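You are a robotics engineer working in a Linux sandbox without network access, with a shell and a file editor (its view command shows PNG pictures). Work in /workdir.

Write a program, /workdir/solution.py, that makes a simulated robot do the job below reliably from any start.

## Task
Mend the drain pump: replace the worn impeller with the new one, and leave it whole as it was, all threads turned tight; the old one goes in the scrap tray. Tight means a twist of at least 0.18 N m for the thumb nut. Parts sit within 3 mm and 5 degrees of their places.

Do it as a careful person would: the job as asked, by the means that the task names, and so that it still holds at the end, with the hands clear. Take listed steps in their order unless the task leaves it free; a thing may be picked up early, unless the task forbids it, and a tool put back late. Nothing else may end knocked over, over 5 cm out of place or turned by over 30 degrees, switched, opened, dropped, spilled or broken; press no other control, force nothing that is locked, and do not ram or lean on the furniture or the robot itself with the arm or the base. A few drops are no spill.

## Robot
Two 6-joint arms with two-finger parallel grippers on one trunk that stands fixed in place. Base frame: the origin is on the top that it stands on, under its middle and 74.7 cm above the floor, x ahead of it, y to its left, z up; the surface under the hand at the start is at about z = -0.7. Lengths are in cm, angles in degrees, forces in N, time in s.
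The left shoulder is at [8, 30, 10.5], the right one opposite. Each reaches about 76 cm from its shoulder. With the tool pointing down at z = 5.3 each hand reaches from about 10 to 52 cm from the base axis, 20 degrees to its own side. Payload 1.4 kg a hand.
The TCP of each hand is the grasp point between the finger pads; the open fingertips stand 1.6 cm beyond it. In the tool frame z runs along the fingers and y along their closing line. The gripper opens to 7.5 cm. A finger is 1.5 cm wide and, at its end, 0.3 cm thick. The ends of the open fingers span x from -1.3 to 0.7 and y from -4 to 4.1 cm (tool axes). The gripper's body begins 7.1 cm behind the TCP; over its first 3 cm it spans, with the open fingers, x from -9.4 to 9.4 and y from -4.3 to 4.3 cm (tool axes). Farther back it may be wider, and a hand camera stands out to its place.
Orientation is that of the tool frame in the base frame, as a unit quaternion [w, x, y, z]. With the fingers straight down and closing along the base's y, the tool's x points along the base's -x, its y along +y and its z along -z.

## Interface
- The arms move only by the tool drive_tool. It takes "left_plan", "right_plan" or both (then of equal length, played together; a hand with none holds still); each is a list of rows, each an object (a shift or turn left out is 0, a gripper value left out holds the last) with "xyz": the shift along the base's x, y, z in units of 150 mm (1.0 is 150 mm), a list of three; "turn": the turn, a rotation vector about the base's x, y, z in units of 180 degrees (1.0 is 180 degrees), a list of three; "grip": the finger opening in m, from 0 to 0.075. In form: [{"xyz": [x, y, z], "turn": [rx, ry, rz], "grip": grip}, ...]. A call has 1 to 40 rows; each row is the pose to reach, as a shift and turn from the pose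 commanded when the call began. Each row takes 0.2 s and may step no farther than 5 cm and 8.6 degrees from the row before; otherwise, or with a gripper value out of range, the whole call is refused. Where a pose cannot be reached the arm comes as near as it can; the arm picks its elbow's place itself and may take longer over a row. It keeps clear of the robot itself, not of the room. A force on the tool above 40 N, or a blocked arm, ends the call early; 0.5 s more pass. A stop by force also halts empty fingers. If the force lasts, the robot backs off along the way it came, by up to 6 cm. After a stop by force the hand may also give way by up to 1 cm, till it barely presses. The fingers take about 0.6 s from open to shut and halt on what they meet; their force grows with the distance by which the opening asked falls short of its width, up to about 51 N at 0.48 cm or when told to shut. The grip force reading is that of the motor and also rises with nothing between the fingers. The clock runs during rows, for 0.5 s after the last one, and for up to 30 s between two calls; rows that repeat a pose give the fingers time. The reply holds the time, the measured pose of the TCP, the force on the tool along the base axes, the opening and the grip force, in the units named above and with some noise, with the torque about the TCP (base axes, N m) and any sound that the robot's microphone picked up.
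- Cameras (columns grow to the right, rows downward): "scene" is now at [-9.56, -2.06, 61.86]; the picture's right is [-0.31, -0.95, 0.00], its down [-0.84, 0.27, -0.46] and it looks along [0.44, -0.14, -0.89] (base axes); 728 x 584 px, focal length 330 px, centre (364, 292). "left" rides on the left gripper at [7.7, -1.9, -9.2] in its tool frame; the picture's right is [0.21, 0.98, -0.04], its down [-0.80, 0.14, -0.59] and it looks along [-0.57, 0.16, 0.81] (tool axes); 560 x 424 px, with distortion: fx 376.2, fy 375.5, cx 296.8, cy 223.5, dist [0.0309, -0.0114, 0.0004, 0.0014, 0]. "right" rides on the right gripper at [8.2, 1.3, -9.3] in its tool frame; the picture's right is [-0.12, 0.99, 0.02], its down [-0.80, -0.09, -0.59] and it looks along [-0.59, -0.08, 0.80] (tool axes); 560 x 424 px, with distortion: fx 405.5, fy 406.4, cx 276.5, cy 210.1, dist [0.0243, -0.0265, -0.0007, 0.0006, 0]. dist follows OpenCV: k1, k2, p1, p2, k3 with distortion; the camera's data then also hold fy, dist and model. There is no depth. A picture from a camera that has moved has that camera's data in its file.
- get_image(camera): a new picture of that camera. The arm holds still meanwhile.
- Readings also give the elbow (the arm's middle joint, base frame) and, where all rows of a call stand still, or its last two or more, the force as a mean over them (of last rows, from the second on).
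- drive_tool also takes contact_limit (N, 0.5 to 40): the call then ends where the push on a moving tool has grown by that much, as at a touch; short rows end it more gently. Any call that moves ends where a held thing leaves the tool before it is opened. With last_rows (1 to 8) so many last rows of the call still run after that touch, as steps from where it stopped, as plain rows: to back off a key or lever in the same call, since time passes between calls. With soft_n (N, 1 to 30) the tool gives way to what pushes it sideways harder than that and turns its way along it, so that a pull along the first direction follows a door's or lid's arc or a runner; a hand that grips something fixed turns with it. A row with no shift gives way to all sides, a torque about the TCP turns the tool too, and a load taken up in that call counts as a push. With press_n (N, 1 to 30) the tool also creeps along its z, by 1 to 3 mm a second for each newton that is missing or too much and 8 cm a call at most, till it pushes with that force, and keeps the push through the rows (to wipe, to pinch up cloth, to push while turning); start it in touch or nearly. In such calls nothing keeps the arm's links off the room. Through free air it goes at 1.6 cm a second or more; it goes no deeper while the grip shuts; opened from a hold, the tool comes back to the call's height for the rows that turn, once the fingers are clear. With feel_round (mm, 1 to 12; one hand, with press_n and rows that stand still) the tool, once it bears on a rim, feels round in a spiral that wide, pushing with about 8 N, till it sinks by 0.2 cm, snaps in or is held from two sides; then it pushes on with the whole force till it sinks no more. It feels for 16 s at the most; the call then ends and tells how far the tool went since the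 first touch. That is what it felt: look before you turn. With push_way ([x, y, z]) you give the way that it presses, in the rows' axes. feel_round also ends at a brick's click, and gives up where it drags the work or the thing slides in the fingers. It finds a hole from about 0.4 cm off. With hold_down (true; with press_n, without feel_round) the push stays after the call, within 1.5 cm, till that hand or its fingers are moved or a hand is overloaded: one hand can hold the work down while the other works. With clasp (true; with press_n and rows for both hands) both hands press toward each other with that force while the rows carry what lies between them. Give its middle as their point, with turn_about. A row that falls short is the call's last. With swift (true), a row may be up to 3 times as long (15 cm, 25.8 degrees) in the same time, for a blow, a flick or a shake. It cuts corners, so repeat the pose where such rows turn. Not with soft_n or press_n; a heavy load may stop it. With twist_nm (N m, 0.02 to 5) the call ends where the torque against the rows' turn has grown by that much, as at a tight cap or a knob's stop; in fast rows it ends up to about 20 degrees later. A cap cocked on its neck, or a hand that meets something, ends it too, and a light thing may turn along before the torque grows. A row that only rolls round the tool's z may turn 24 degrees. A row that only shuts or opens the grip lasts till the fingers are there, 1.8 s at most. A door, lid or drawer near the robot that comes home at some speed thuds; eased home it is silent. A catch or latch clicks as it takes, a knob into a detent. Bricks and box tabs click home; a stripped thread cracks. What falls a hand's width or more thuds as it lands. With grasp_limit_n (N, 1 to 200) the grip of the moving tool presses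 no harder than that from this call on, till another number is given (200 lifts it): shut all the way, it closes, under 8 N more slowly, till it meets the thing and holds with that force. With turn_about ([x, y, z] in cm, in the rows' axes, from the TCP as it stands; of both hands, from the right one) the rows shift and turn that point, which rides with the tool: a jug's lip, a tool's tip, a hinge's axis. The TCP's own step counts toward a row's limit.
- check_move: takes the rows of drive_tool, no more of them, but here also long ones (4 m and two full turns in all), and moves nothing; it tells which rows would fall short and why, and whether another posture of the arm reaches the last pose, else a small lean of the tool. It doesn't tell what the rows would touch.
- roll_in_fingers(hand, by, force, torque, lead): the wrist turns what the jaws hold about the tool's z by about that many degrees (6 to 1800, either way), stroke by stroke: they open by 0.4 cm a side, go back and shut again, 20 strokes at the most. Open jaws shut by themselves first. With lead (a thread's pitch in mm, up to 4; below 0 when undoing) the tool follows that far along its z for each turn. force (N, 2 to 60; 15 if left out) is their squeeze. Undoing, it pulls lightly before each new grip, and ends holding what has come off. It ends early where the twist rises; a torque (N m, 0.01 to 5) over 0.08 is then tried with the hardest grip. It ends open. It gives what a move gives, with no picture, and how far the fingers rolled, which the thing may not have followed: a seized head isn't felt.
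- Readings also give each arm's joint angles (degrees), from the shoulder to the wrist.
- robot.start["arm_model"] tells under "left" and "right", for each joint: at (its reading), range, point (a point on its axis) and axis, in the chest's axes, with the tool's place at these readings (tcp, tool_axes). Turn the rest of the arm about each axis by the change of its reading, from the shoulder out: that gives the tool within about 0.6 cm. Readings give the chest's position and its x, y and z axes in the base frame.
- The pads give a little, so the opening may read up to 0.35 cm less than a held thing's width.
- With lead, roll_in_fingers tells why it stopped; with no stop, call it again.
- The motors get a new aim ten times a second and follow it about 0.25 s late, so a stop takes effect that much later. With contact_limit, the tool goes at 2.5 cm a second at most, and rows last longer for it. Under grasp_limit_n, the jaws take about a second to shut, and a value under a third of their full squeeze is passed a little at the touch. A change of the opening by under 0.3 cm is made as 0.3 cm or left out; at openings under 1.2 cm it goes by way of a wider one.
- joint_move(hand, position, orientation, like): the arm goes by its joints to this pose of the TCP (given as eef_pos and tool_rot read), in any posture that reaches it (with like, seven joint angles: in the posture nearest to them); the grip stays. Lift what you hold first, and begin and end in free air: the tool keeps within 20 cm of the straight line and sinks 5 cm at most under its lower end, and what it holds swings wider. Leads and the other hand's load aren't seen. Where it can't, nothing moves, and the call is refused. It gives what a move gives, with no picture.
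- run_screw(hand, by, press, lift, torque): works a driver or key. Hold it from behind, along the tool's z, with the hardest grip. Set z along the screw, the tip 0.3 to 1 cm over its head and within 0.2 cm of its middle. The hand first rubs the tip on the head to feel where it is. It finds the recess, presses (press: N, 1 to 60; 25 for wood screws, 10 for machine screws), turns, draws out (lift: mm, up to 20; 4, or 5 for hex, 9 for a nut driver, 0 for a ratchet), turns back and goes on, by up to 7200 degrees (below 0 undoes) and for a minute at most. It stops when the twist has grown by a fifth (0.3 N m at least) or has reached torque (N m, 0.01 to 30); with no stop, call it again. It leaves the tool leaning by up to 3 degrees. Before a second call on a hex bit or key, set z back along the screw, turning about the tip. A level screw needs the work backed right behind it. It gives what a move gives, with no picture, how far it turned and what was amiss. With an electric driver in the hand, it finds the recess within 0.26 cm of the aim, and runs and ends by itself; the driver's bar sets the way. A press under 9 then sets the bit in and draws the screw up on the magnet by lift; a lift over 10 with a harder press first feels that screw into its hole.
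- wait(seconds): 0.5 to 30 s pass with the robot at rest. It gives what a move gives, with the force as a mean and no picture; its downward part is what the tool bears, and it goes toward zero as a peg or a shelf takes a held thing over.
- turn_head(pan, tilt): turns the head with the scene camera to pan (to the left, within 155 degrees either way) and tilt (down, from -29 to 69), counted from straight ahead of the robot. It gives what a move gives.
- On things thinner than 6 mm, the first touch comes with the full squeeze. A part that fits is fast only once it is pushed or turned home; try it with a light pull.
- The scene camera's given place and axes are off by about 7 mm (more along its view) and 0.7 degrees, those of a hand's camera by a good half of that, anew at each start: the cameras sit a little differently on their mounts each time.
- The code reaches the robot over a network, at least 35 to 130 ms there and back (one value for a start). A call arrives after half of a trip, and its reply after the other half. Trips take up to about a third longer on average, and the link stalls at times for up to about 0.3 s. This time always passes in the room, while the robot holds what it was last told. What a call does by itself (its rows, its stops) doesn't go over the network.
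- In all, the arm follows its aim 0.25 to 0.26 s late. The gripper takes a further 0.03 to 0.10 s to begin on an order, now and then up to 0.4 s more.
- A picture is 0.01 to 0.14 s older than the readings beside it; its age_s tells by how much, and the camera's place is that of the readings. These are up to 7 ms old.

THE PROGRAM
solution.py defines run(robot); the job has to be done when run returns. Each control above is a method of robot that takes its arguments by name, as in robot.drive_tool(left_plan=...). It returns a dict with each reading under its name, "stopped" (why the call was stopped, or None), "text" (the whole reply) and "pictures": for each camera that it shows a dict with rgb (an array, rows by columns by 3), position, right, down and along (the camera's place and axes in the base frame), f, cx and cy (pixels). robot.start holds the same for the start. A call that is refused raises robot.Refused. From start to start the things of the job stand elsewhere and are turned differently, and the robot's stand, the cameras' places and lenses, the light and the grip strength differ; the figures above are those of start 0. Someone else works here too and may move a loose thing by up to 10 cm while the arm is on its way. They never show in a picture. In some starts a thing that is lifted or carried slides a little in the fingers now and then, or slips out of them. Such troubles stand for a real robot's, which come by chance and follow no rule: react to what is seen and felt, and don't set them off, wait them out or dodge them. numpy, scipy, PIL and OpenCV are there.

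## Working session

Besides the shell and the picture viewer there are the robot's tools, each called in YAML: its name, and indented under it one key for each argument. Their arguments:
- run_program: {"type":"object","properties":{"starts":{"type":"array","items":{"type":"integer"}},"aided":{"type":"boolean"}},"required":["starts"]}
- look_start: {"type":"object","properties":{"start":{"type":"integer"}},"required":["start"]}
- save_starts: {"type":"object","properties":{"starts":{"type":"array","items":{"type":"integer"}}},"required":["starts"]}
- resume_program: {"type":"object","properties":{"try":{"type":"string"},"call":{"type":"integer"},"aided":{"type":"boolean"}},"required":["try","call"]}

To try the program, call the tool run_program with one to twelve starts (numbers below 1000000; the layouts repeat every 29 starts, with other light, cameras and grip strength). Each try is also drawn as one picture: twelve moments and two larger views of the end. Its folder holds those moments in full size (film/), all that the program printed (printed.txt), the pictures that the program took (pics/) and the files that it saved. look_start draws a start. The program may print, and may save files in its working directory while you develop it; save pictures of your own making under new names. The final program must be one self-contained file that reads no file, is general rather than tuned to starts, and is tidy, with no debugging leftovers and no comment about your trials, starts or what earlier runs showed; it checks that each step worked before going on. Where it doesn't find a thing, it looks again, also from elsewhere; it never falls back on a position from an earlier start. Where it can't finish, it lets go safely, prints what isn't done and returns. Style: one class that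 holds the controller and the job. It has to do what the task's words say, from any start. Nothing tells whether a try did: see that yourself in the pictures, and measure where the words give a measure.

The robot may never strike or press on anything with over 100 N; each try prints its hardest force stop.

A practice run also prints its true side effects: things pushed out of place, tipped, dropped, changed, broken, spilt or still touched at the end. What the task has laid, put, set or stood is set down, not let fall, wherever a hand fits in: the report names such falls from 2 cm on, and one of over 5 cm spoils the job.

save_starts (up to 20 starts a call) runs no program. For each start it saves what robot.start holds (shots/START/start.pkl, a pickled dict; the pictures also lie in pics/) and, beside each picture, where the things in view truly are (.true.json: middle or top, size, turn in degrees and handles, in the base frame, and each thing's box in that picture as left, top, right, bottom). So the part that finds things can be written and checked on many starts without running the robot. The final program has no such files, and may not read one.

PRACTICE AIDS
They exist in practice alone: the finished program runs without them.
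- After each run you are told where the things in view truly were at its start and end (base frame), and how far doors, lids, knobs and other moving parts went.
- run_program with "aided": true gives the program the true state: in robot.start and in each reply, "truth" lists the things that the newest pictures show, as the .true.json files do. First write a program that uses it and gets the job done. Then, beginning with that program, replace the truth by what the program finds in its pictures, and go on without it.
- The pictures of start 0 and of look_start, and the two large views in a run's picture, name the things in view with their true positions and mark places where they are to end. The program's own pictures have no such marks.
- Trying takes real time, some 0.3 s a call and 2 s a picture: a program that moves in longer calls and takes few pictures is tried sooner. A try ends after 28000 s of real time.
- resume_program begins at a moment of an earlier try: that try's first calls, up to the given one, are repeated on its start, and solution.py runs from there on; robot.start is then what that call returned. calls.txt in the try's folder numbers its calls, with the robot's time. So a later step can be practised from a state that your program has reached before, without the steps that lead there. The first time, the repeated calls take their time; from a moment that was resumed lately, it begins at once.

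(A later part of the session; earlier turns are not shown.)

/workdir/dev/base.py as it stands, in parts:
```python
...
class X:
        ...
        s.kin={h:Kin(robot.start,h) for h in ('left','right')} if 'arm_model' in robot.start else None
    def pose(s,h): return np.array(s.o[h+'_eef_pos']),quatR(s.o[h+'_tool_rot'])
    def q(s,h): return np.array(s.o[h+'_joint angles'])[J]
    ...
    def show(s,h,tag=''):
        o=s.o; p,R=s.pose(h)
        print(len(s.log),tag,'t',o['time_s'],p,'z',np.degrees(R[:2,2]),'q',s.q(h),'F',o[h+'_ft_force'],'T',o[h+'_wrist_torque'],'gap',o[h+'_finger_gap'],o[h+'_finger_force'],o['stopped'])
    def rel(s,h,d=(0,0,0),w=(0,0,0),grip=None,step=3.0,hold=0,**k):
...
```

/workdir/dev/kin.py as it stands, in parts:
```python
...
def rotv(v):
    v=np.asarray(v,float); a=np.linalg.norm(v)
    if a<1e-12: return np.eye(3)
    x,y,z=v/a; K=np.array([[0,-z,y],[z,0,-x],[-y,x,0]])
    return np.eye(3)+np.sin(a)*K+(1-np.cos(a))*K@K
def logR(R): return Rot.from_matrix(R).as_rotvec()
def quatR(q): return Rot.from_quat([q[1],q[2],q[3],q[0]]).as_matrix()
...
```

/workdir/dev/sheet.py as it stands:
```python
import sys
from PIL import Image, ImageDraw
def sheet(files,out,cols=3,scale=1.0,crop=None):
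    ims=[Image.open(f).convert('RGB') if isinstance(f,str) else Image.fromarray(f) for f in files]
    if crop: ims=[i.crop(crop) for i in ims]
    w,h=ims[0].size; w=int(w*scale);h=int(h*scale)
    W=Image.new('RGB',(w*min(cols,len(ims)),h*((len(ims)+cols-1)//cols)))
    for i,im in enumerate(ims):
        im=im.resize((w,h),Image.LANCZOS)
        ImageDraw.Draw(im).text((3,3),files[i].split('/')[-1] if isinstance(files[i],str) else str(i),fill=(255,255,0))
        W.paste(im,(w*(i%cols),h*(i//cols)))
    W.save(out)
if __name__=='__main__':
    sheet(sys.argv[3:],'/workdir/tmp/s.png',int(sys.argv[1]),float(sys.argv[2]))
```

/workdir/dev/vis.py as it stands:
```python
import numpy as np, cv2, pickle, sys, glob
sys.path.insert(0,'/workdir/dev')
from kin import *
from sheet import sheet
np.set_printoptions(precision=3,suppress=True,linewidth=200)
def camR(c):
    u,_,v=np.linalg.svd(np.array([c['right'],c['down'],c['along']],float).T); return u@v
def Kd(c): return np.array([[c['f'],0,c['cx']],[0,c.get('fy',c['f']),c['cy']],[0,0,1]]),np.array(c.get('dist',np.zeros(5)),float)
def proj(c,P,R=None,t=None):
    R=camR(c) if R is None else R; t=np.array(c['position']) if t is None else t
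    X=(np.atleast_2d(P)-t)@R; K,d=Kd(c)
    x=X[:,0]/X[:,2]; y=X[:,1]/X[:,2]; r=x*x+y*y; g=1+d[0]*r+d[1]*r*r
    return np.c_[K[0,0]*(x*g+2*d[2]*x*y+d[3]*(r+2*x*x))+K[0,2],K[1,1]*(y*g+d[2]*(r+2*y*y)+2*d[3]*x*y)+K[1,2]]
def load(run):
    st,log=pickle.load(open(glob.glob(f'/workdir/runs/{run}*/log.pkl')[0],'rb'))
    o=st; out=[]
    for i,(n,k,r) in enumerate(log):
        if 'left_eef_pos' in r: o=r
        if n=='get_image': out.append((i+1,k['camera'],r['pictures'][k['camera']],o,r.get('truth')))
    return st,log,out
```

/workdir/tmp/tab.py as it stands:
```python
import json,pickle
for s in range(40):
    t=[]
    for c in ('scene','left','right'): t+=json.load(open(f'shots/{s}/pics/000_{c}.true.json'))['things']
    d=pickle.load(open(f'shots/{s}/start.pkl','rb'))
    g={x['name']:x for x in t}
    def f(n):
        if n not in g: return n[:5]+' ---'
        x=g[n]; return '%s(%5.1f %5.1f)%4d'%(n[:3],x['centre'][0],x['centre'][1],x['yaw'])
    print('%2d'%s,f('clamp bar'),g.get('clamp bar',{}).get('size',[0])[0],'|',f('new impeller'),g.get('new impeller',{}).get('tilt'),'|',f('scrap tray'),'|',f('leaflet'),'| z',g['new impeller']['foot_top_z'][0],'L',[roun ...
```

```bash
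cd /workdir; grep -v " go t" runs/008_start29/out.txt | grep -v ">> \[\]" | sed 's/ q \[[^]]*\]//' | cut -c1-150 | awk '/ clip t/{f=1} f' | grep -v ">> \[\"stopped" | grep -v "worn.*6.4\] " | grep -v "clip \[29" | head -40
cat > tmp/t.py <<'E'
import sys; sys.path.insert(0,'/workdir/dev')
from vis import *
st,log,pics=load('008_start29')
print([p[0] for p in pics])
d={p[0]:p[2]['rgb'] for p in pics}
ks=[k for k in d if k>180 and d[k].shape[0]==424]
print(ks)
sheet([d[k] for k in (182,186,188,190,199,207,211,223,227,237,247,260,262,264,266,268) if k in d],'tmp/s.png',4,0.9)
E
python3 tmp/t.py
```

```text
198 clip t 257.3 [18.78 -5.1   9.35] z [-0.11  0.46] F [-0.1, 0.1, 2.1] T [-0.08, -0.05, 0.01] gap 1.33 51.1 None
200 pull t 258.5 [18.73 -5.12  9.4 ] z [-0.23 -0.11] F [-0.8, -0.3, -5.7] T [-0.03, 0.04, 0.03] gap 1.33 50.7 None
     shaft clip [18.8, -5.2, 8.3] [1.5, 1.5, 1.4] -98.0 0 [7.6, 9.0]
202 pull t 259.8 [18.73 -5.13  9.44] z [-0.46 -0.8 ] F [-2.1, 0.0, -7.8] T [0.05, 0.02, 0.03] gap 1.33 50.9 None
     shaft clip [18.8, -5.2, 8.3] [1.5, 1.5, 1.4] -98.0 0 [7.6, 9.0]
204 pull t 261.0 [18.65 -5.22 11.31] z [-0.35 -0.46] F [-0.3, 0.1, -0.5] T [0.02, -0.04, -0.01] gap 1.33 50.8 None
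    >> ['heard: pop']
     shaft clip [18.7, -5.3, 10.2] [1.5, 1.5, 1.4] -98.0 0 [9.5, 10.9]
206 pull t 262.2 [18.75 -5.18 12.13] z [-0.23 -0.34] F [-0.7, 0.3, -0.2] T [0.0, -0.03, 0.01] gap 1.33 51.3 None
     shaft clip [18.8, -5.3, 11.0] [1.5, 1.5, 1.4] -98.0 0 [10.4, 11.7]
208 pull t 263.4 [18.75 -5.13 13.08] z [-0.23 -0.23] F [-0.7, -0.3, 0.1] T [0.0, 0.03, -0.04] gap 1.33 51.3 None
     shaft clip [18.8, -5.2, 12.0] [1.5, 1.5, 1.4] -98.0 0 [11.3, 12.7]
210 pull t 264.7 [18.65 -5.18 13.75] z [-0.35 -0.46] F [-1.1, -2.1, -2.6] T [0.06, 0.04, 0.0] gap 1.33 50.8 None
     shaft clip [18.8, -5.3, 12.7] [1.5, 1.5, 1.4] -98.0 0 [12.0, 13.3]
215 touch t 270.0 [ 28.94 -29.01   2.02] z [0.11 0.34] F [-0.6, 0.3, 0.5] T [0.0, 0.01, 0.02] gap 1.33 51.3 stopped in row 4 (right hand): the force o
236 worn t 290.1 [18.81 -5.07  8.54] z [-0.11  0.46] F [0.3, -0.7, 0.0] T [0.03, 0.0, -0.04] gap 1.44 50.8 None
238 pull t 291.5 [18.82 -5.13  9.23] z [-0.34  0.23] F [-0.1, -0.5, -0.9] T [0.02, 0.02, -0.02] gap 1.44 51.3 None
     worn impeller [18.8, -5.2, 7.1] [4.3, 4.3, 2.3] -97.0 1 [5.9, 8.3]
240 pull t 292.9 [18.85 -5.13 10.09] z [-0.46  0.  ] F [-1.3, -0.9, -1.4] T [0.02, -0.05, 0.01] gap 1.44 50.8 None
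     worn impeller [18.8, -5.2, 7.9] [4.3, 4.3, 2.3] -97.0 1 [6.7, 9.1]
242 pull t 294.4 [18.84 -5.15 11.09] z [-0.57 -0.11] F [-1.2, -0.1, -0.5] T [0.02, -0.02, 0.0] gap 1.44 51.6 None
     worn impeller [18.8, -5.2, 8.9] [4.3, 4.3, 2.3] -97.0 1 [7.7, 10.1]
244 pull t 295.8 [18.75 -5.27 12.08] z [-0.46 -0.34] F [0.1, -0.1, -0.4] T [0.01, 0.0, 0.01] gap 1.44 51.3 None
     worn impeller [18.8, -5.4, 9.9] [4.3, 4.3, 2.3] -97.0 1 [8.7, 11.1]
246 pull t 297.2 [18.76 -5.2  13.16] z [-0.46 -0.34] F [-0.2, -0.3, -2.2] T [0.0, -0.02, 0.01] gap 1.44 50.7 None
     worn impeller [18.8, -5.3, 11.0] [4.3, 4.3, 2.3] -97.0 1 [9.8, 12.2]
248 pull t 298.7 [18.82 -5.19 14.22] z [-0.34 -0.11] F [0.1, -0.1, -1.3] T [0.02, 0.02, 0.03] gap 1.44 51.0 None
     worn impeller [18.8, -5.3, 12.1] [4.3, 4.3, 2.3] -97.0 1 [10.8, 13.3]
253 touch t 304.3 [ 22.19 -29.92   2.94] z [0.23 0.11] F [-0.3, 0.1, 1.7] T [0.0, 0.02, -0.01] gap 1.44 50.8 None
    >> ["right hand out of reach, approached as far as the arm can: row 6 (row 6: the arm would meet the robot's body; short by 0.5 cm and 0.0 degrees
     worn impeller [22.3, -29.7, 0.9] [4.3, 4.3, 2.3] -97.0 0 [-0.3, 2.1]
[3, 5, 7, 9, 11, 13, 16, 50, 52, 54, 57, 60, 62, 65, 68, 102, 104, 106, 109, 112, 114, 117, 119, 121, 123, 125, 127, 130, 132, 134, 136, 138, 141, 144, 146, 149, 151, 153, 155, 157, 159, 162, 164, 166, 168, 170, 172, 175, 178, 180, 183, 185, 187, 189, 191, 192, 194, 197, 199, 201, 203, 205, 207, 209, 211, 214, 217, 219, 222, 224, 226, 228, 230, 232, 235, 237, 239, 241, 243, 245, 247, 249, 252, 255, 257, 260, 262, 264, 266, 268, 269]
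[183, 185, 187, 189, 191, 194, 197, 199, 201, 203, 205, 207, 209, 211, 214, 217, 219, 222, 224, 226, 228, 230, 232, 235, 237, 239, 241, 243, 245, 247, 249, 252, 255, 257, 260, 262, 264, 266, 268]
```

View /workdir/tmp/s.png

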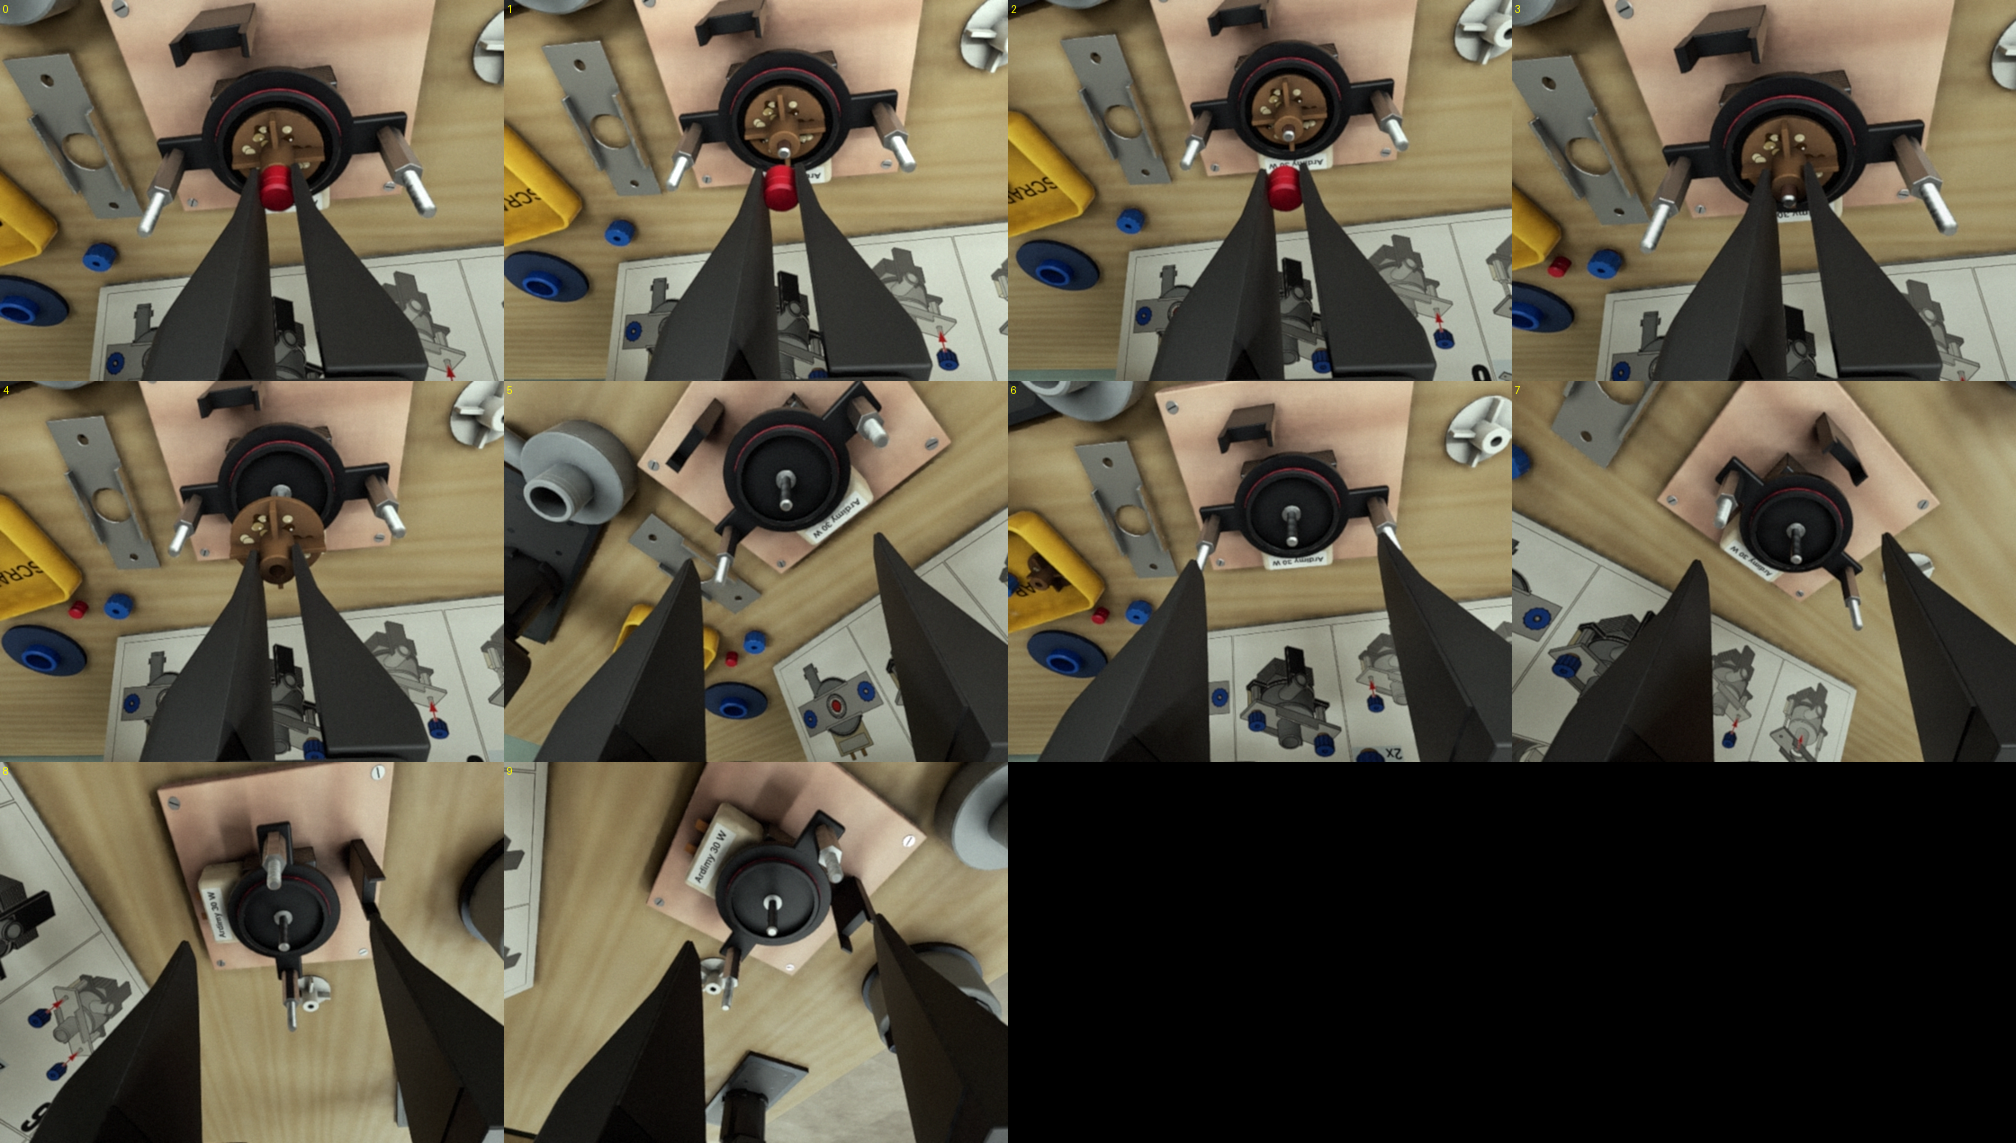

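```bash
cd /workdir
cat > tmp/t.py <<'E'
import sys; sys.path.insert(0,'/workdir/dev')
from vis import *
st,log,pics=load('008_start58')
d={p[0]:p[2]['rgb'] for p in pics}
sheet([d[k][:290,90:480] for k in (7,119,153,185,262,266)],'tmp/s.png',3,1.7)
E
python3 tmp/t.py
```

```text
(no output)
```

View /workdir/tmp/s.png

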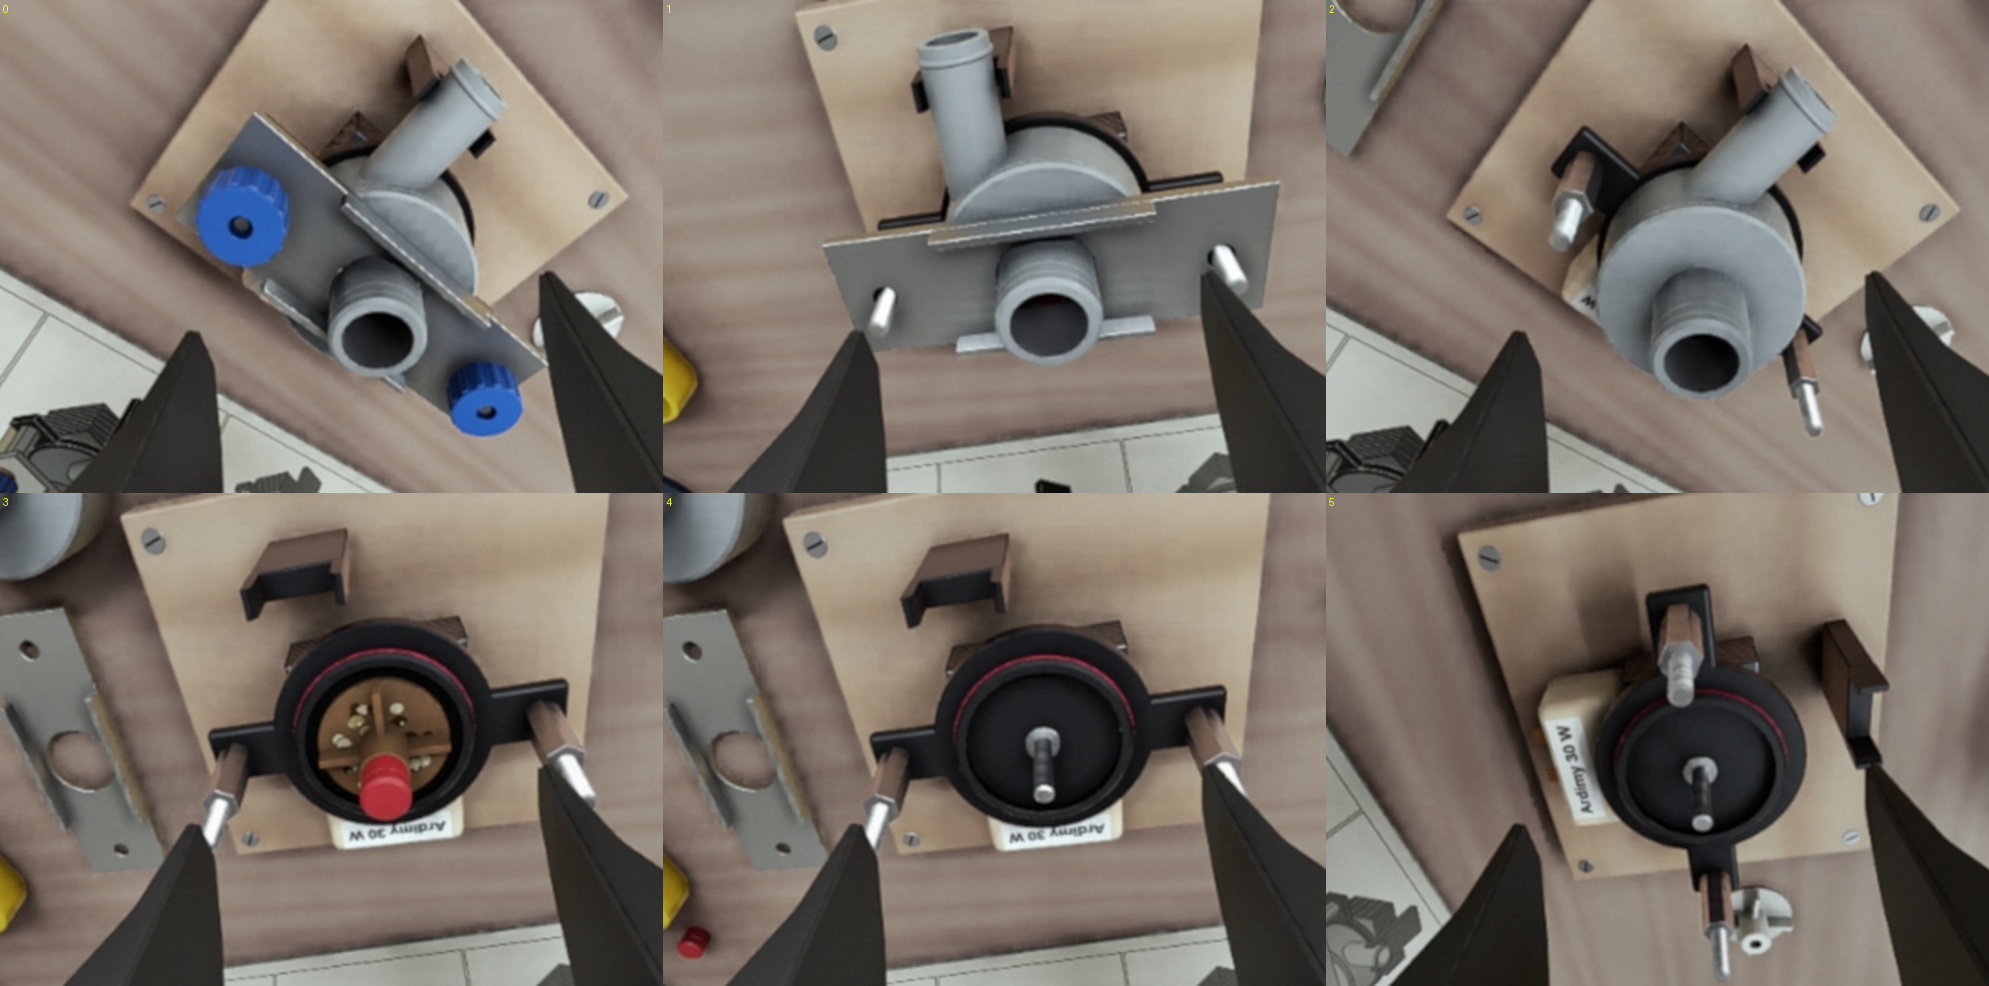

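```bash
cd /workdir; cat > tmp/t.py <<'E'
import json,pickle,numpy as np
rows=[]
for s in range(29):
    t=[]
    for c in ('scene',): t+=json.load(open(f'shots/{s}/pics/000_{c}.true.json'))['things']
    g={x['name']:x for x in t}; n=[x for x in t if x['name']=='thumb nut']
    b,h,i=g['clamp bar'],g['pump housing'],g['new impeller']
    tz=np.mean([g['scrap tray']['centre'][2]-1.5, g['scrap tray']['foot_top_z'][0]]+([g['dust filter']['centre'][2]-.85] if 'dust filter' in g else []))
    if len(n)<2: continue
    rows.append([b['size'][0]/13,*b['size'][1:],*h['size'],i['size'][0],i['size'][2],n[0]['size'][0],n[0]['size'][2],np.linalg.norm(np.subtract(n[0]['centre'],n[1]['centre'])[:2])/2,np.linalg.norm(np.subtract(b['centre'],h['centre'])[:2]),
       h['foot_top_z'][0]-tz,h['foot_top_z'][1]-tz,b['foot_top_z'][0]-tz,b['foot_top_z'][1]-tz,np.mean([x['foot_top_z'][0]-((x['yaw']-b['yaw']+2)%360)/3600 for x in n])-tz,np.mean([x['foot_top_z'][1]-((x['yaw']-b['yaw']+2)%360)/3600 for x in n])-tz])
r=np.array(rows); print(r[:,0].min(),r[:,0].max())
for k,nm in enumerate('barw barh hx hy hz impd imph nutd nuth stud hoff hfoot htop bfoot btop nfoot ntop'.split()):
    y=r[:,k+1]; print(nm,'prop %.3f'%(y/r[:,0]).mean(),np.polyfit(r[:,0],y,1).round(2),'at1 %.3f'%np.polyval(np.polyfit(r[:,0],y,1),1))
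E
python3 tmp/t.py
```

```text
0.9384615384615385 1.0692307692307692
barw prop 4.136 [4.13 0.  ] at1 4.136
barh prop 1.279 [ 1.57 -0.29] at1 1.280
hx prop 6.795 [6.58 0.21] at1 6.795
hy prop 9.896 [9.78 0.11] at1 9.896
hz prop 6.104 [ 6.42 -0.31] at1 6.105
impd prop 4.329 [4.29 0.04] at1 4.329
imph prop 2.363 [2.32 0.04] at1 2.363
nutd prop 2.459 [2.4  0.06] at1 2.459
nuth prop 1.887 [1.73 0.15] at1 1.887
stud prop 5.127 [4.84 0.29] at1 5.126
hoff prop 1.531 [1.47 0.06] at1 1.531
hfoot prop 5.727 [3.89 1.83] at1 5.722
htop prop 11.849 [9.77 2.08] at1 11.845
bfoot prop 8.886 [7.05 1.84] at1 8.882
btop prop 10.173 [8.19 1.98] at1 10.168
nfoot prop 9.399 [7.45 1.94] at1 9.394
ntop prop 11.278 [9.29 1.99] at1 11.274
```

```bash
cd /workdir; cat > dev/eng.py <<'E'
import sys; sys.path.insert(0,'/workdir/dev')
from vis import *
I3=np.eye(3); AXY=np.array([[1.,0,0],[0,0,1],[0,-1,0]])  # local z -> +y
def box(x0,x1,y0,y1,z0,z1,use='all'): return ('box',I3,np.array([x0+x1,y0+y1,z0+z1])/2,np.abs([x1-x0,y1-y0,z1-z0])/2,use)
def cyl(r,z0,z1,x=0,y=0,use='bts'): return ('cyl',I3,np.array([x,y,(z0+z1)/2]),np.array([r,r,(z1-z0)/2]),use)
def ring(r,z,x=0,y=0): return ('ring',I3,np.array([x,y,z]),np.array([r,r,0]),'t')
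def pipe(r,y0,y1,x,z,use='bts'): return ('cyl',AXY,np.array([x,(y0+y1)/2,z]),np.array([r,r,(y1-y0)/2]),use)
def edges(sol,eye,ref=None,step=.3):
    kind,R,c,h,use=sol; hr=h if ref is None else ref[3]; P=[];T=[];G=[]
    def add(p,t,g): P.append(p);T.append(np.broadcast_to(t,p.shape));G.extend([g]*len(p))
    def span(l): n=max(1,int(2*l/step)); return (np.arange(n)+.5)/n*2-1
    if kind=='box':
        for a in range(3):
            b,d=[(1,2),(0,2),(0,1)][a]
            for sb in(-1,1):
                for sd in(-1,1):
                    if use=='' or use=='t' and (a==2 or sd<0): continue
                    u=span(hr[a]); p=np.zeros((len(u),3)); p[:,a]=u*h[a];p[:,b]=sb*h[b];p[:,d]=sd*h[d]; add(p,I3[a],'xyz'[a]+'-+'[sb>0]+'-+'[sd>0])
    else:
        n=max(10,int(6.28*hr[0]/step)); a=np.arange(n)*2*np.pi/n; cs,sn=np.cos(a),np.sin(a)
        for ch,z in(('b',-h[2]),('t',h[2])):
            if ch in use: add(np.c_[h[0]*cs,h[0]*sn,0*a+z],np.c_[-sn,cs,0*a],ch)
        if 's' in use:
            e=(eye-c)@R; d=np.hypot(e[0],e[1]); u=span(hr[2]*1.5)
            for sg in(-1,1):
                a=np.arctan2(e[1],e[0])+sg*np.arccos(min(1,h[0]/d)); add(np.c_[0*u+h[0]*np.cos(a),0*u+h[0]*np.sin(a),u*h[2]],I3[2],'s')
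    if not P: return np.zeros((0,3)),np.zeros((0,3)),[]
    return np.vstack(P)@R.T+c,np.vstack(T)@R.T,G
def blocked(sol,P,eye,grow=-.03):
    kind,R,c,h,_=sol
    if kind=='ring': return np.zeros(len(P),bool)
    p=(P-c)@R; d=(eye-c)@R-p; h=h+grow; d=np.where(abs(d)<1e-9,1e-9,d)
    a=(-h-p)/d;b=(h-p)/d; lo=np.minimum(a,b);hi=np.maximum(a,b)
    if kind=='box': t0,t1=lo.max(1),hi.min(1)
    else:
        A=d[:,0]**2+d[:,1]**2;B=p[:,0]*d[:,0]+p[:,1]*d[:,1];D=B*B-A*(p[:,0]**2+p[:,1]**2-h[0]**2); s=np.sqrt(np.maximum(D,0))
        t0=np.maximum((-B-s)/A,lo[:,2]);t1=np.minimum((-B+s)/A,hi[:,2])
    return np.maximum(t0,0)<np.minimum(t1,1)
def prep(rgb): return cv2.GaussianBlur(rgb.astype(np.float32),(0,0),.6)
def search(im,uv,nm,L,sig):
    s=np.arange(-L-1,L+1.01,.5); tg=np.c_[-nm[:,1],nm[:,0]]; pr=0
    for k in(-1.5,0,1.5):
        q=(uv+k*tg)[:,None]+s[None,:,None]*nm[:,None]; pr=pr+cv2.remap(im,q.astype(np.float32),None,cv2.INTER_LINEAR,borderMode=cv2.BORDER_REPLICATE)/3
    g=np.linalg.norm(pr[:,2:]-pr[:,:-2],axis=2); s=s[1:-1]
    pk=np.zeros_like(g,bool); pk[:,1:-1]=(g[:,1:-1]>=g[:,2:])&(g[:,1:-1]>g[:,:-2])
    sc=np.where(pk&(g>4),np.sqrt(g)*np.exp(-.5*(s/sig)**2),0); j=np.clip(sc.argmax(1),1,len(s)-2); i=np.arange(len(j))
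    a,b,c=g[i,j-1],g[i,j],g[i,j+1]; off=s[j]+.25*(a-c)/np.minimum(a-2*b+c,-1e-6)
    ok=sc[i,j]>0
    return np.where(ok,off,0),np.where(ok,np.minimum(b/15,1),0)
def finger_mask(c,o,hand):
    p=np.array(o[hand+'_eef_pos']);R=quatR(o[hand+'_tool_rot']);g=o[hand+'_finger_gap']/2; m=np.zeros(c['rgb'].shape[:2],np.uint8)
    for sg in(-1,1):
        V=np.array([[x,sg*(g+y),z] for z,xs,ys in((1.8,(-.8,.5),(-.1,.4)),(-7,(-8,1.2),(-.1,2.6))) for x in xs for y in ys])
        cv2.fillConvexPoly(m,cv2.convexHull(proj(c,V@R.T+p).astype(np.int32)),1)
    return cv2.dilate(m,np.ones((13,13),np.uint8))
PAR=dict(px=7.6,py0=-8.0,py1=5.8,sc=.9,scr=.35,fr=3.55,fz0=3.3,fz1=3.92,ex=6.0,ey=.9,ez0=3.3,ez1=3.9,spr=2.9,spi=2.5,spz=4.7,floor=4.0,
 st=5.127,str=.3,stz=9.2,hexr=.55,hexz=7.0,shr=.26,shz=6.9,war=.5,waz=4.1,
 kx0=.5,kx1=3.2,ky0=-5.3,ky1=-4.7,kz=4.4,kz1=5.6,kw=.35,mx=3.1,my0=-2.7,my1=2.7,mz=2.4,cx=2.3,cy=5.2,cz=2.8,
 hr=3.2,hz0=3.92,hz1=7.08,ir=1.36,iz=10.04,ii=.97,ox=1.85,oz=5.5,orr=.95,oy=-6.5,
 bx=6.5,by=2.0,bz0=7.08,bz1=7.58,lx=3.0,ly0=1.8,ly1=2.068,lz=8.37,bh=.4,bc=1.5,
 nr=1.2,nz0=8.2,nz1=9.52,nh=.3,ncr=.7,nzc=7.64, cr=.74,cz0=6.5,cz1=7.9, dr=2.165,dz0=4.12,dz1=4.35,ur=.73,uz=6.48,uh=.3)
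def parts(p):
    g=type('o',(),p); M={}
    M['base']=[box(-g.px,g.px,g.py0,g.py1,-1.8,0,'t')]+[ring(g.scr,.05,sx*(g.px-g.sc),y) for sx in(-1,1) for y in(g.py0+g.sc,g.py1-g.sc)]+[
      cyl(g.fr,g.fz0,g.fz1),cyl(g.spr,g.fz1,g.spz,use='t'),box(g.kx0,g.kx1,g.ky0,g.ky1,0,g.kz),box(g.kx0,g.kx0+g.kw,g.ky0,g.ky1,g.kz-.1,g.kz1),box(g.kx1-g.kw,g.kx1,g.ky0,g.ky1,g.kz-.1,g.kz1),
      box(-g.mx,g.mx,g.my0,g.my1,0,g.mz),box(-g.cx,g.cx,2,g.cy,0,g.cz,'t')]
    for s in(-1,1): M['base']+=[box(s*3.3,s*g.ex,-g.ey,g.ey,g.ez0,g.ez1),cyl(g.hexr,g.ez1,g.hexz,s*g.st,use='s'),cyl(g.str,g.hexz,g.stz,s*g.st,use='ts')]
    M['shaft']=[cyl(g.shr,4.7,g.shz,use='ts'),ring(g.spi,g.spz)]
    M['housing']=[cyl(g.hr,g.hz0,g.hz1),cyl(g.ir,g.hz1,g.iz,use='ts'),ring(g.ii,g.iz),pipe(g.orr,g.oy,-1,g.ox,g.oz,'bs')]
    M['bar']=[box(-g.bx,g.bx,-g.by,g.by,g.bz0,g.bz1),ring(g.bc,g.bz1)]+[box(-g.lx,g.lx,s*g.ly0,s*g.ly1,g.bz1-.1,g.lz,'t') for s in(-1,1)]+[ring(g.bh,g.bz1,s*g.st) for s in(-1,1)]
    for s in(-1,1): M['nut%d'%s]=[cyl(g.nr,g.nz0,g.nz1,s*g.st),ring(g.nh,g.nz1,s*g.st),cyl(g.ncr,g.nzc,g.nz0,s*g.st,use='')]
    M['clip']=[cyl(g.cr,g.cz0,g.cz1)]
    M['imp']=[cyl(g.dr,g.dz0,g.dz1),cyl(g.ur,g.dz1,g.uz,use='t'),ring(g.uh,g.uz)]
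    return M
def solids(p,names): M=parts(p); return [s for n in names for s in M[n]]
def samples(S,eye,ref=None):
    E=[edges(s,eye,None if ref is None else ref[i]) for i,s in enumerate(S)]
    return np.vstack([e[0] for e in E]),np.vstack([e[1] for e in E]),[(i,g) for i,e in enumerate(E) for g in e[2]]
def measure(v,S,L,sig):
    """v: view with R,t in model frame"""
    P,T,G=samples(S,v['t']); ok=((P-v['t'])@v['R'][:,2])>3
    for s in S: ok&=~blocked(s,P,v['t'])
    X=(P-v['t'])@v['R']; ok&=np.hypot(X[:,0],X[:,1])<1.5*X[:,2]
    uv=proj(v['c'],P,v['R'],v['t']); tg=proj(v['c'],P+.01*T,v['R'],v['t'])-uv; tg/=np.linalg.norm(tg,axis=1)[:,None]+1e-12
    H,W=v['m'].shape; ok&=(uv[:,0]>4)&(uv[:,1]>4)&(uv[:,0]<W-5)&(uv[:,1]<H-5); i=np.where(ok)[0]
    i=i[v['m'][uv[i,1].astype(int),uv[i,0].astype(int)]==0]
    nm=np.c_[tg[i,1],-tg[i,0]]; off,w=search(prep(v['c']['rgb']),uv[i],nm,L,sig)
    return i,P[i],uv[i]+off[:,None]*nm,nm,w,off,[G[k] for k in i]
def fit(v,S,sched=((20,12),(14,8),(10,6),(8,4),(6,3),(4,2),(3,2),(3,1.5)),pivot=(0,0,6)):
    pivot=np.array(pivot,float)
    for L,sig in sched:
        i,P,q,nm,w,off,_=measure(v,S,L,sig)
        def ap(x): r=rotv(x[3:]); return r@v['R'],r@(v['t']-pivot)+pivot+x[:3]
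        def f(x): return ((proj(v['c'],P,*ap(x))-q)*nm).sum(1)
        r0=f(np.zeros(6)); Jm=np.array([(f(e*1e-4)-r0)*1e4 for e in np.eye(6)]).T; x=np.zeros(6)
        for k in range(6):
            r=r0+Jm@x; ww=w/(1+(r/(sig*(.8 if k<2 else .4)))**2)
            x=-np.linalg.solve((Jm*ww[:,None]).T@Jm+np.diag([30]*3+[3000]*3)*sig,(Jm*ww[:,None]).T@r0)
        v['R'],v['t']=ap(x)
    r=r0+Jm@x; v['score']=float((w*np.exp(-.5*r**2)).mean()); v['n']=len(r); return v['score']
def draw(v,S,k=2):
    im=cv2.resize(v['c']['rgb'],None,fx=k,fy=k,interpolation=cv2.INTER_CUBIC); i,P,q,nm,w,off,_=measure(v,S,3,1.5)
    for u,ww,o in zip(proj(v['c'],P,v['R'],v['t']),w,off): cv2.circle(im,tuple(np.round((u+.5)*k-.5).astype(int).tolist()),1,(0,255,0) if ww>0 and abs(o)<1 else (255,0,0),-1)
    return im
def view(c,o,hand,org,yaw,s):
    Rp=rotv([0,0,np.radians(yaw)]); v=dict(c=c,o=o,m=finger_mask(c,o,hand) if hand!='scene' else np.zeros(c['rgb'].shape[:2],np.uint8),R=Rp.T@camR(c),t=Rp.T@(c['position']-np.array(org))/s); v['R0']=v['R'];v['t0']=v['t']; return v
def state(k):
    if k<18: return ['base','housing','bar','nut1','nut-1']
    if 116<k<131: return ['base','housing','bar']
    if 148<k<163: return ['base','housing']
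    if 182<k<198: return ['base','shaft','imp','clip']
    if 221<k<236: return ['base','shaft','imp']
    if 259<k: return ['base','shaft']
E
cat > tmp/t.py <<'E'
import sys; sys.path.insert(0,'/workdir/dev')
from eng import *
st,log,pics=load('008_start58'); ims=[]
for k,cam,c,o,t in pics:
    if k in (7,119,153,185,262,266):
        v=view(c,o,cam,[18.83,-5.17,1.12],-96.6,.992); S=solids(PAR,state(k)); print(k,fit(v,S),v['n'],v['t']-v['t0'],np.degrees(logR(v['R']@v['R0'].T)))
        ims.append(draw(v,S)[:580,180:960])
sheet(ims,'tmp/s.png',3,.85)
E
time python3 tmp/t.py
```

```text
7 0.5409091585511592 753 [ 0.574  0.483 -0.191] [-2.386  1.017 -2.94 ]
119 0.5390140116164971 669 [0.56  0.458 0.052] [-1.657  1.15  -2.659]
153 0.4012693486627921 745 [-0.15   1.773  0.338] [-5.15  -1.883 -0.565]
185 0.5207979088410932 691 [ 0.125  0.712 -0.713] [-1.295 -0.406 -2.765]
262 0.5265850697819224 677 [ 0.188  0.98  -0.563] [-2.012 -0.342 -2.754]
266 0.4537544635814873 749 [-0.779 -0.119 -0.409] [-0.444 -2.071 -3.2  ]
real	0m2.039s
user	0m2.055s
sys	0m0.148s
```

View /workdir/tmp/s.png

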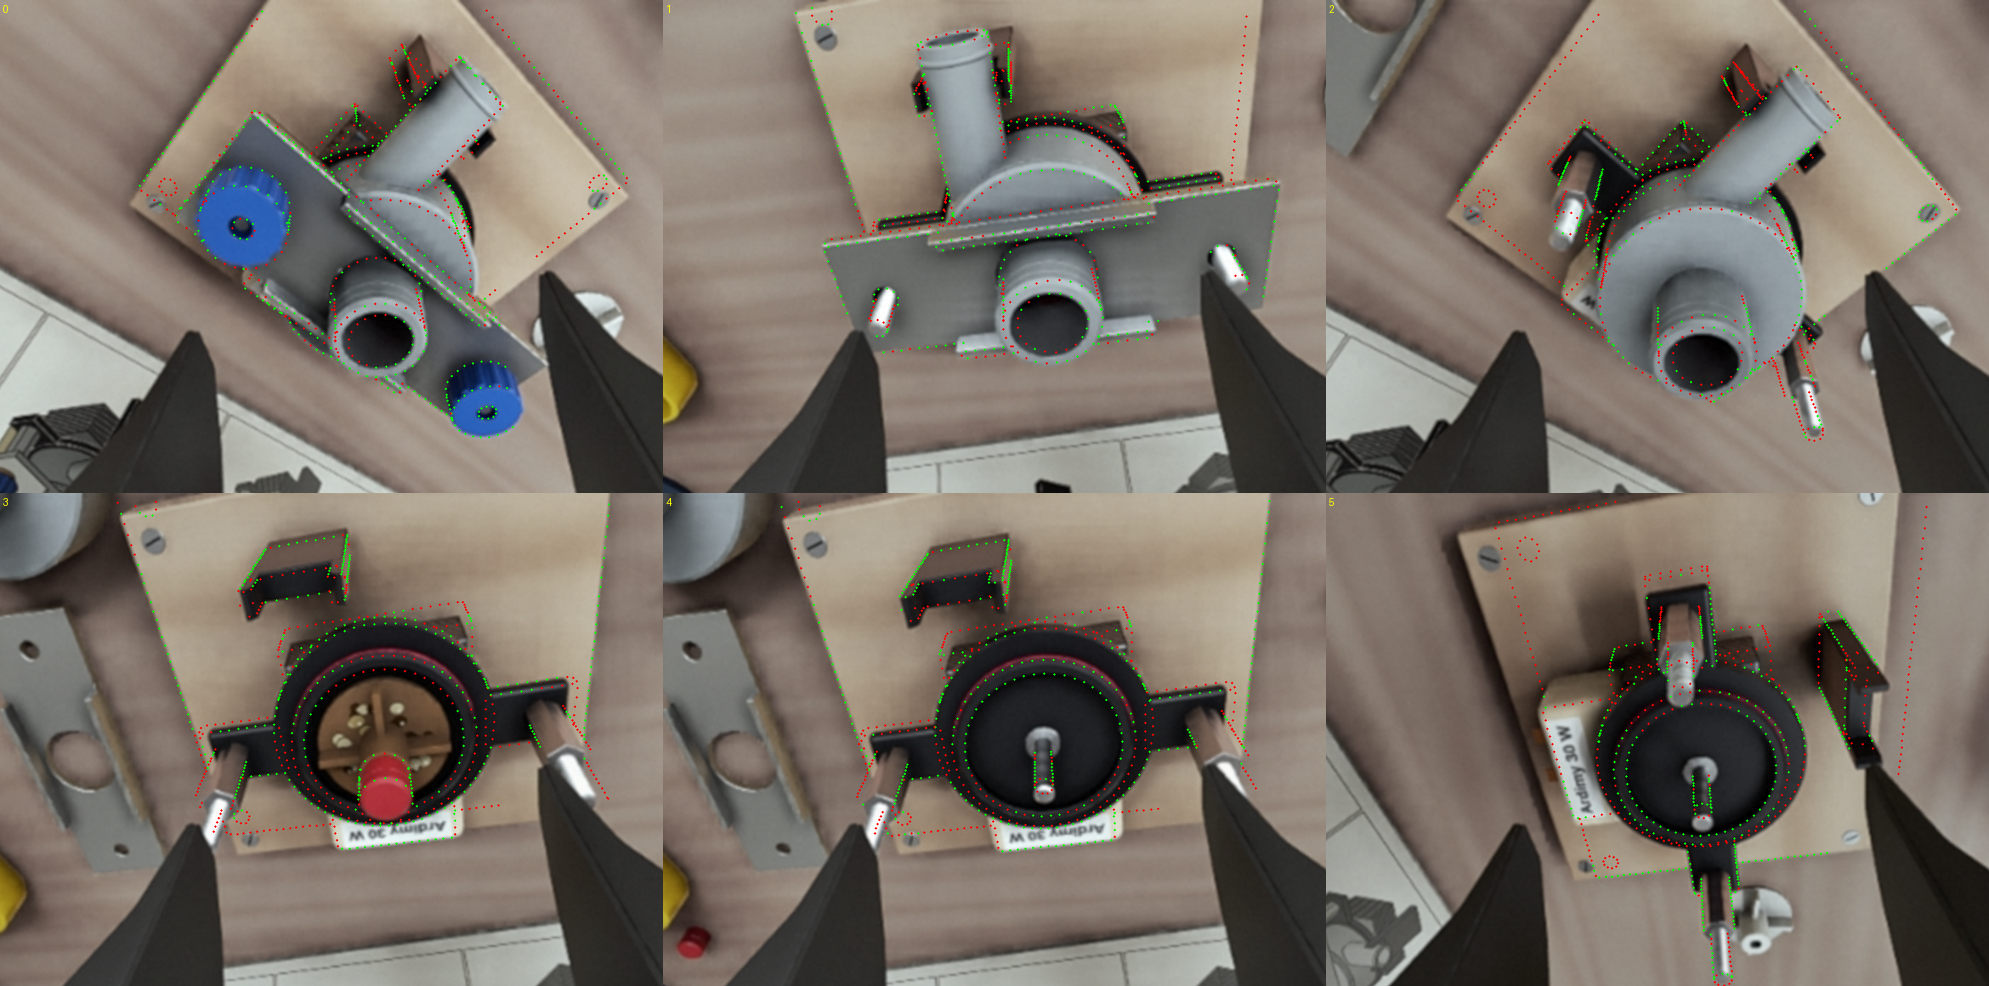

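```bash
cd /workdir; cat >> dev/eng.py <<'E'
def bundle(V,par,free,L,sig,prior={},mk=None):
    mk=mk or (lambda p,v: solids(p,v['names']))
    n=len(free); H=np.eye(n)*20; g=np.zeros(n); keep=[]; pivot=np.array([0,0,6.])
    for v in V:
        S=mk(par,v); i,P,q,nm,w,off,_=measure(v,S,L,sig)
        def ap(x,v=v): r=rotv(x[3:]); return r@v['R'],r@(v['t']-pivot)+pivot+x[:3]
        def f(x,P=P): return ((proj(v['c'],P,*ap(x))-q)*nm).sum(1)
        z=np.zeros(6); r0=f(z); Jc=np.array([(f(e*1e-4)-r0)*1e4 for e in np.eye(6)]).T
        Jx=np.array([(f(z,P+e*1e-4)-r0)*1e4 for e in np.eye(3)]).T
        E=[edges(s,v['t'])[0] for s in S]; Jp=np.zeros((len(r0),n))
        for a,k in enumerate(free):
            S2=mk({**par,k:par[k]+1e-3},v)
            D=np.vstack([np.zeros_like(e) if (s[2]==s2[2]).all() and (s[3]==s2[3]).all() and (s[1]==s2[1]).all() else edges(s2,v['t'],s)[0]-e for e,s,s2 in zip(E,S,S2)])
            Jp[:,a]=(D[i]*Jx).sum(1)*1e3
        ww=w/(1+(r0/(sig*.5))**2)
        A=np.linalg.inv((Jc*ww[:,None]).T@Jc+np.diag([10]*3+[1000]*3)); B=(Jc*ww[:,None]).T@Jp; b=(Jc*ww[:,None]).T@r0
        H+=(Jp*ww[:,None]).T@Jp-B.T@A@B; g+=(Jp*ww[:,None]).T@r0-B.T@A@b; keep.append((v,ap,A,B,b))
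    for k,(val,wt) in prior.items():
        if k in free: a=free.index(k); H[a,a]+=wt; g[a]+=wt*(par[k]-val)
    d=-np.linalg.solve(H,g)*1.3
    for v,ap,A,B,b in keep: v['R'],v['t']=ap(-A@(b*1.3+B@d))
    for k,x in zip(free,d): par[k]=float(par[k]+x)
    return abs(d).max()
E
cat > tmp/ba.py <<'E'
import sys; sys.path.insert(0,'/workdir/dev')
from eng import *
par=dict(PAR); par.update(px=7.75,py0=-7.3,py1=6.7,mx=3.0,my0=-2.3,my1=2.3,fr=3.6,kx0=.4,kx1=3.0,ox=1.7,orr=1.0,kz=4.6,kz1=5.8,shz=7.2)
V=[]
for run in ('008_start58','008_start29','008_start0'):
  st,log,pics=load(run)
  for k,cam,c,o,t in pics:
    if state(k) and cam!='scene' and not (run.endswith('t0') and k>163):
        v=view(c,o,cam,[18.83,-5.17,1.12],-96.6,.992); v.update(names=state(k),k=k,run=run); fit(v,solids(par,v['names'])); V.append(v)
free=[k for k in par if k not in('st','floor','war','waz','ncr','nzc')]
prior={k:(PAR[k],2e4) for k in('iz','bx','lz','bz0','hz0')}
for rep in range(2):
    for L,sig in((8,5),(6,4),(5,3),(4,2),(3,2)):
        print(bundle(V,par,free,L,sig,prior))
    for v in V:
        S=solids(par,v['names']); fit(v,S,((4,2),(3,1.5))); w=dict(v,R=v['R0'],t=v['t0']); fit(w,S)
        if w['score']>v['score']: v.update(w)
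    print(np.array([v['score'] for v in V]).round(2))
print({k:round(x,2) for k,x in par.items()})
pickle.dump((V,par),open('tmp/ba.pkl','wb'))
sheet([draw(v,solids(par,v['names']))[:580,180:960] for v in V if v['run'].endswith('58') and v['k'] in (7,119,153,185,262,266)],'tmp/s.png',3,.85)
E
time python3 tmp/ba.py
```

```text
0.3441877038238323
0.13313363728207767
0.09166954368549002
0.05778096324526072
0.07139794875716632
[0.78 0.78 0.76 0.78 0.74 0.77 0.73 0.75 0.76 0.76 0.77 0.67 0.78 0.72 0.81 0.75 0.76 0.72 0.7  0.8  0.76 0.76 0.77 0.74 0.72 0.71 0.72 0.65 0.74 0.75 0.73 0.7  0.71 0.7  0.61 0.74 0.75 0.73 0.69
 0.7  0.77 0.78 0.76 0.76 0.73 0.74 0.75 0.72 0.73 0.73 0.72 0.67 0.75 0.66 0.78 0.76 0.76 0.71 0.7  0.82 0.76 0.75 0.75 0.73 0.38 0.69 0.7  0.65 0.73 0.74 0.73 0.39 0.69 0.69 0.61 0.74 0.74 0.72
 0.69 0.68 0.76 0.78 0.75 0.75 0.73 0.75 0.77 0.75 0.74 0.74 0.75 0.68 0.76 0.71 0.78 0.78 0.76 0.72 0.68 0.78 0.75]
0.06982291705190911
0.058654878057918344
0.05577146073279532
0.10087531757832287
0.09792011551253747
[0.8  0.79 0.78 0.79 0.77 0.79 0.76 0.76 0.76 0.77 0.78 0.69 0.8  0.71 0.8  0.75 0.78 0.76 0.73 0.81 0.78 0.81 0.81 0.76 0.76 0.75 0.79 0.73 0.79 0.79 0.75 0.73 0.75 0.76 0.69 0.79 0.8  0.77 0.73
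 0.75 0.79 0.78 0.78 0.77 0.76 0.77 0.78 0.74 0.73 0.74 0.72 0.69 0.75 0.67 0.81 0.78 0.77 0.73 0.72 0.82 0.75 0.78 0.78 0.74 0.42 0.73 0.76 0.71 0.78 0.77 0.75 0.41 0.73 0.75 0.67 0.78 0.79 0.74
 0.73 0.72 0.78 0.78 0.78 0.76 0.75 0.77 0.79 0.75 0.74 0.76 0.76 0.68 0.77 0.7  0.78 0.77 0.77 0.73 0.71 0.8  0.75]
{'px': 7.82, 'py0': -7.23, 'py1': 7.22, 'sc': 0.87, 'scr': 0.39, 'fr': 3.72, 'fz0': 3.93, 'fz1': 3.93, 'ex': 6.01, 'ey': 1.0, 'ez0': 3.71, 'ez1': 3.7, 'spr': 3.08, 'spi': 2.61, 'spz': 4.38, 'floor': 4.0, 'st': 5.13, 'str': 0.27, 'stz': 9.21, 'hexr': 0.57, 'hexz': 7.0, 'shr': 0.29, 'shz': 7.23, 'war': 0.5, 'waz': 4.1, 'kx0': 0.43, 'kx1': 3.11, 'ky0': -5.69, 'ky1': -4.93, 'kz': 4.38, 'kz1': 5.84, 'kw': 0.31, 'mx': 3.05, 'my0': -2.33, 'my1': 2.71, 'mz': 2.56, 'cx': 2.64, 'cy': 5.53, 'cz': 2.72, 'hr': 3.41, 'hz0': 3.93, 'hz1': 6.94, 'ir': 1.49, 'iz': 9.98, 'ii': 1.07, 'ox': 1.78, 'oz': 5.4, 'orr': 1.0, 'oy': -6.5, 'bx': 6.5, 'by': 2.02, 'bz0': 7.13, 'bz1': 7.58, 'lx': 3.15, 'ly0': 1.82, 'ly1': 2.03, 'lz': 8.36, 'bh': 0.29, 'bc': 1.56, 'nr': 1.21, 'nz0': 8.2, 'nz1': 9.42, 'nh': 0.32, 'ncr': 0.7, 'nzc': 7.64, 'cr': 0.75, 'cz0': 6.62, 'cz1': 7.81, 'dr': 2.17, 'dz0': 4.12, 'dz1': 4.35, 'ur': 0.79, 'uz': 6.49, 'uh': 0.34}
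real	1m7.764s
user	1m44.674s
sys	0m1.083s
```

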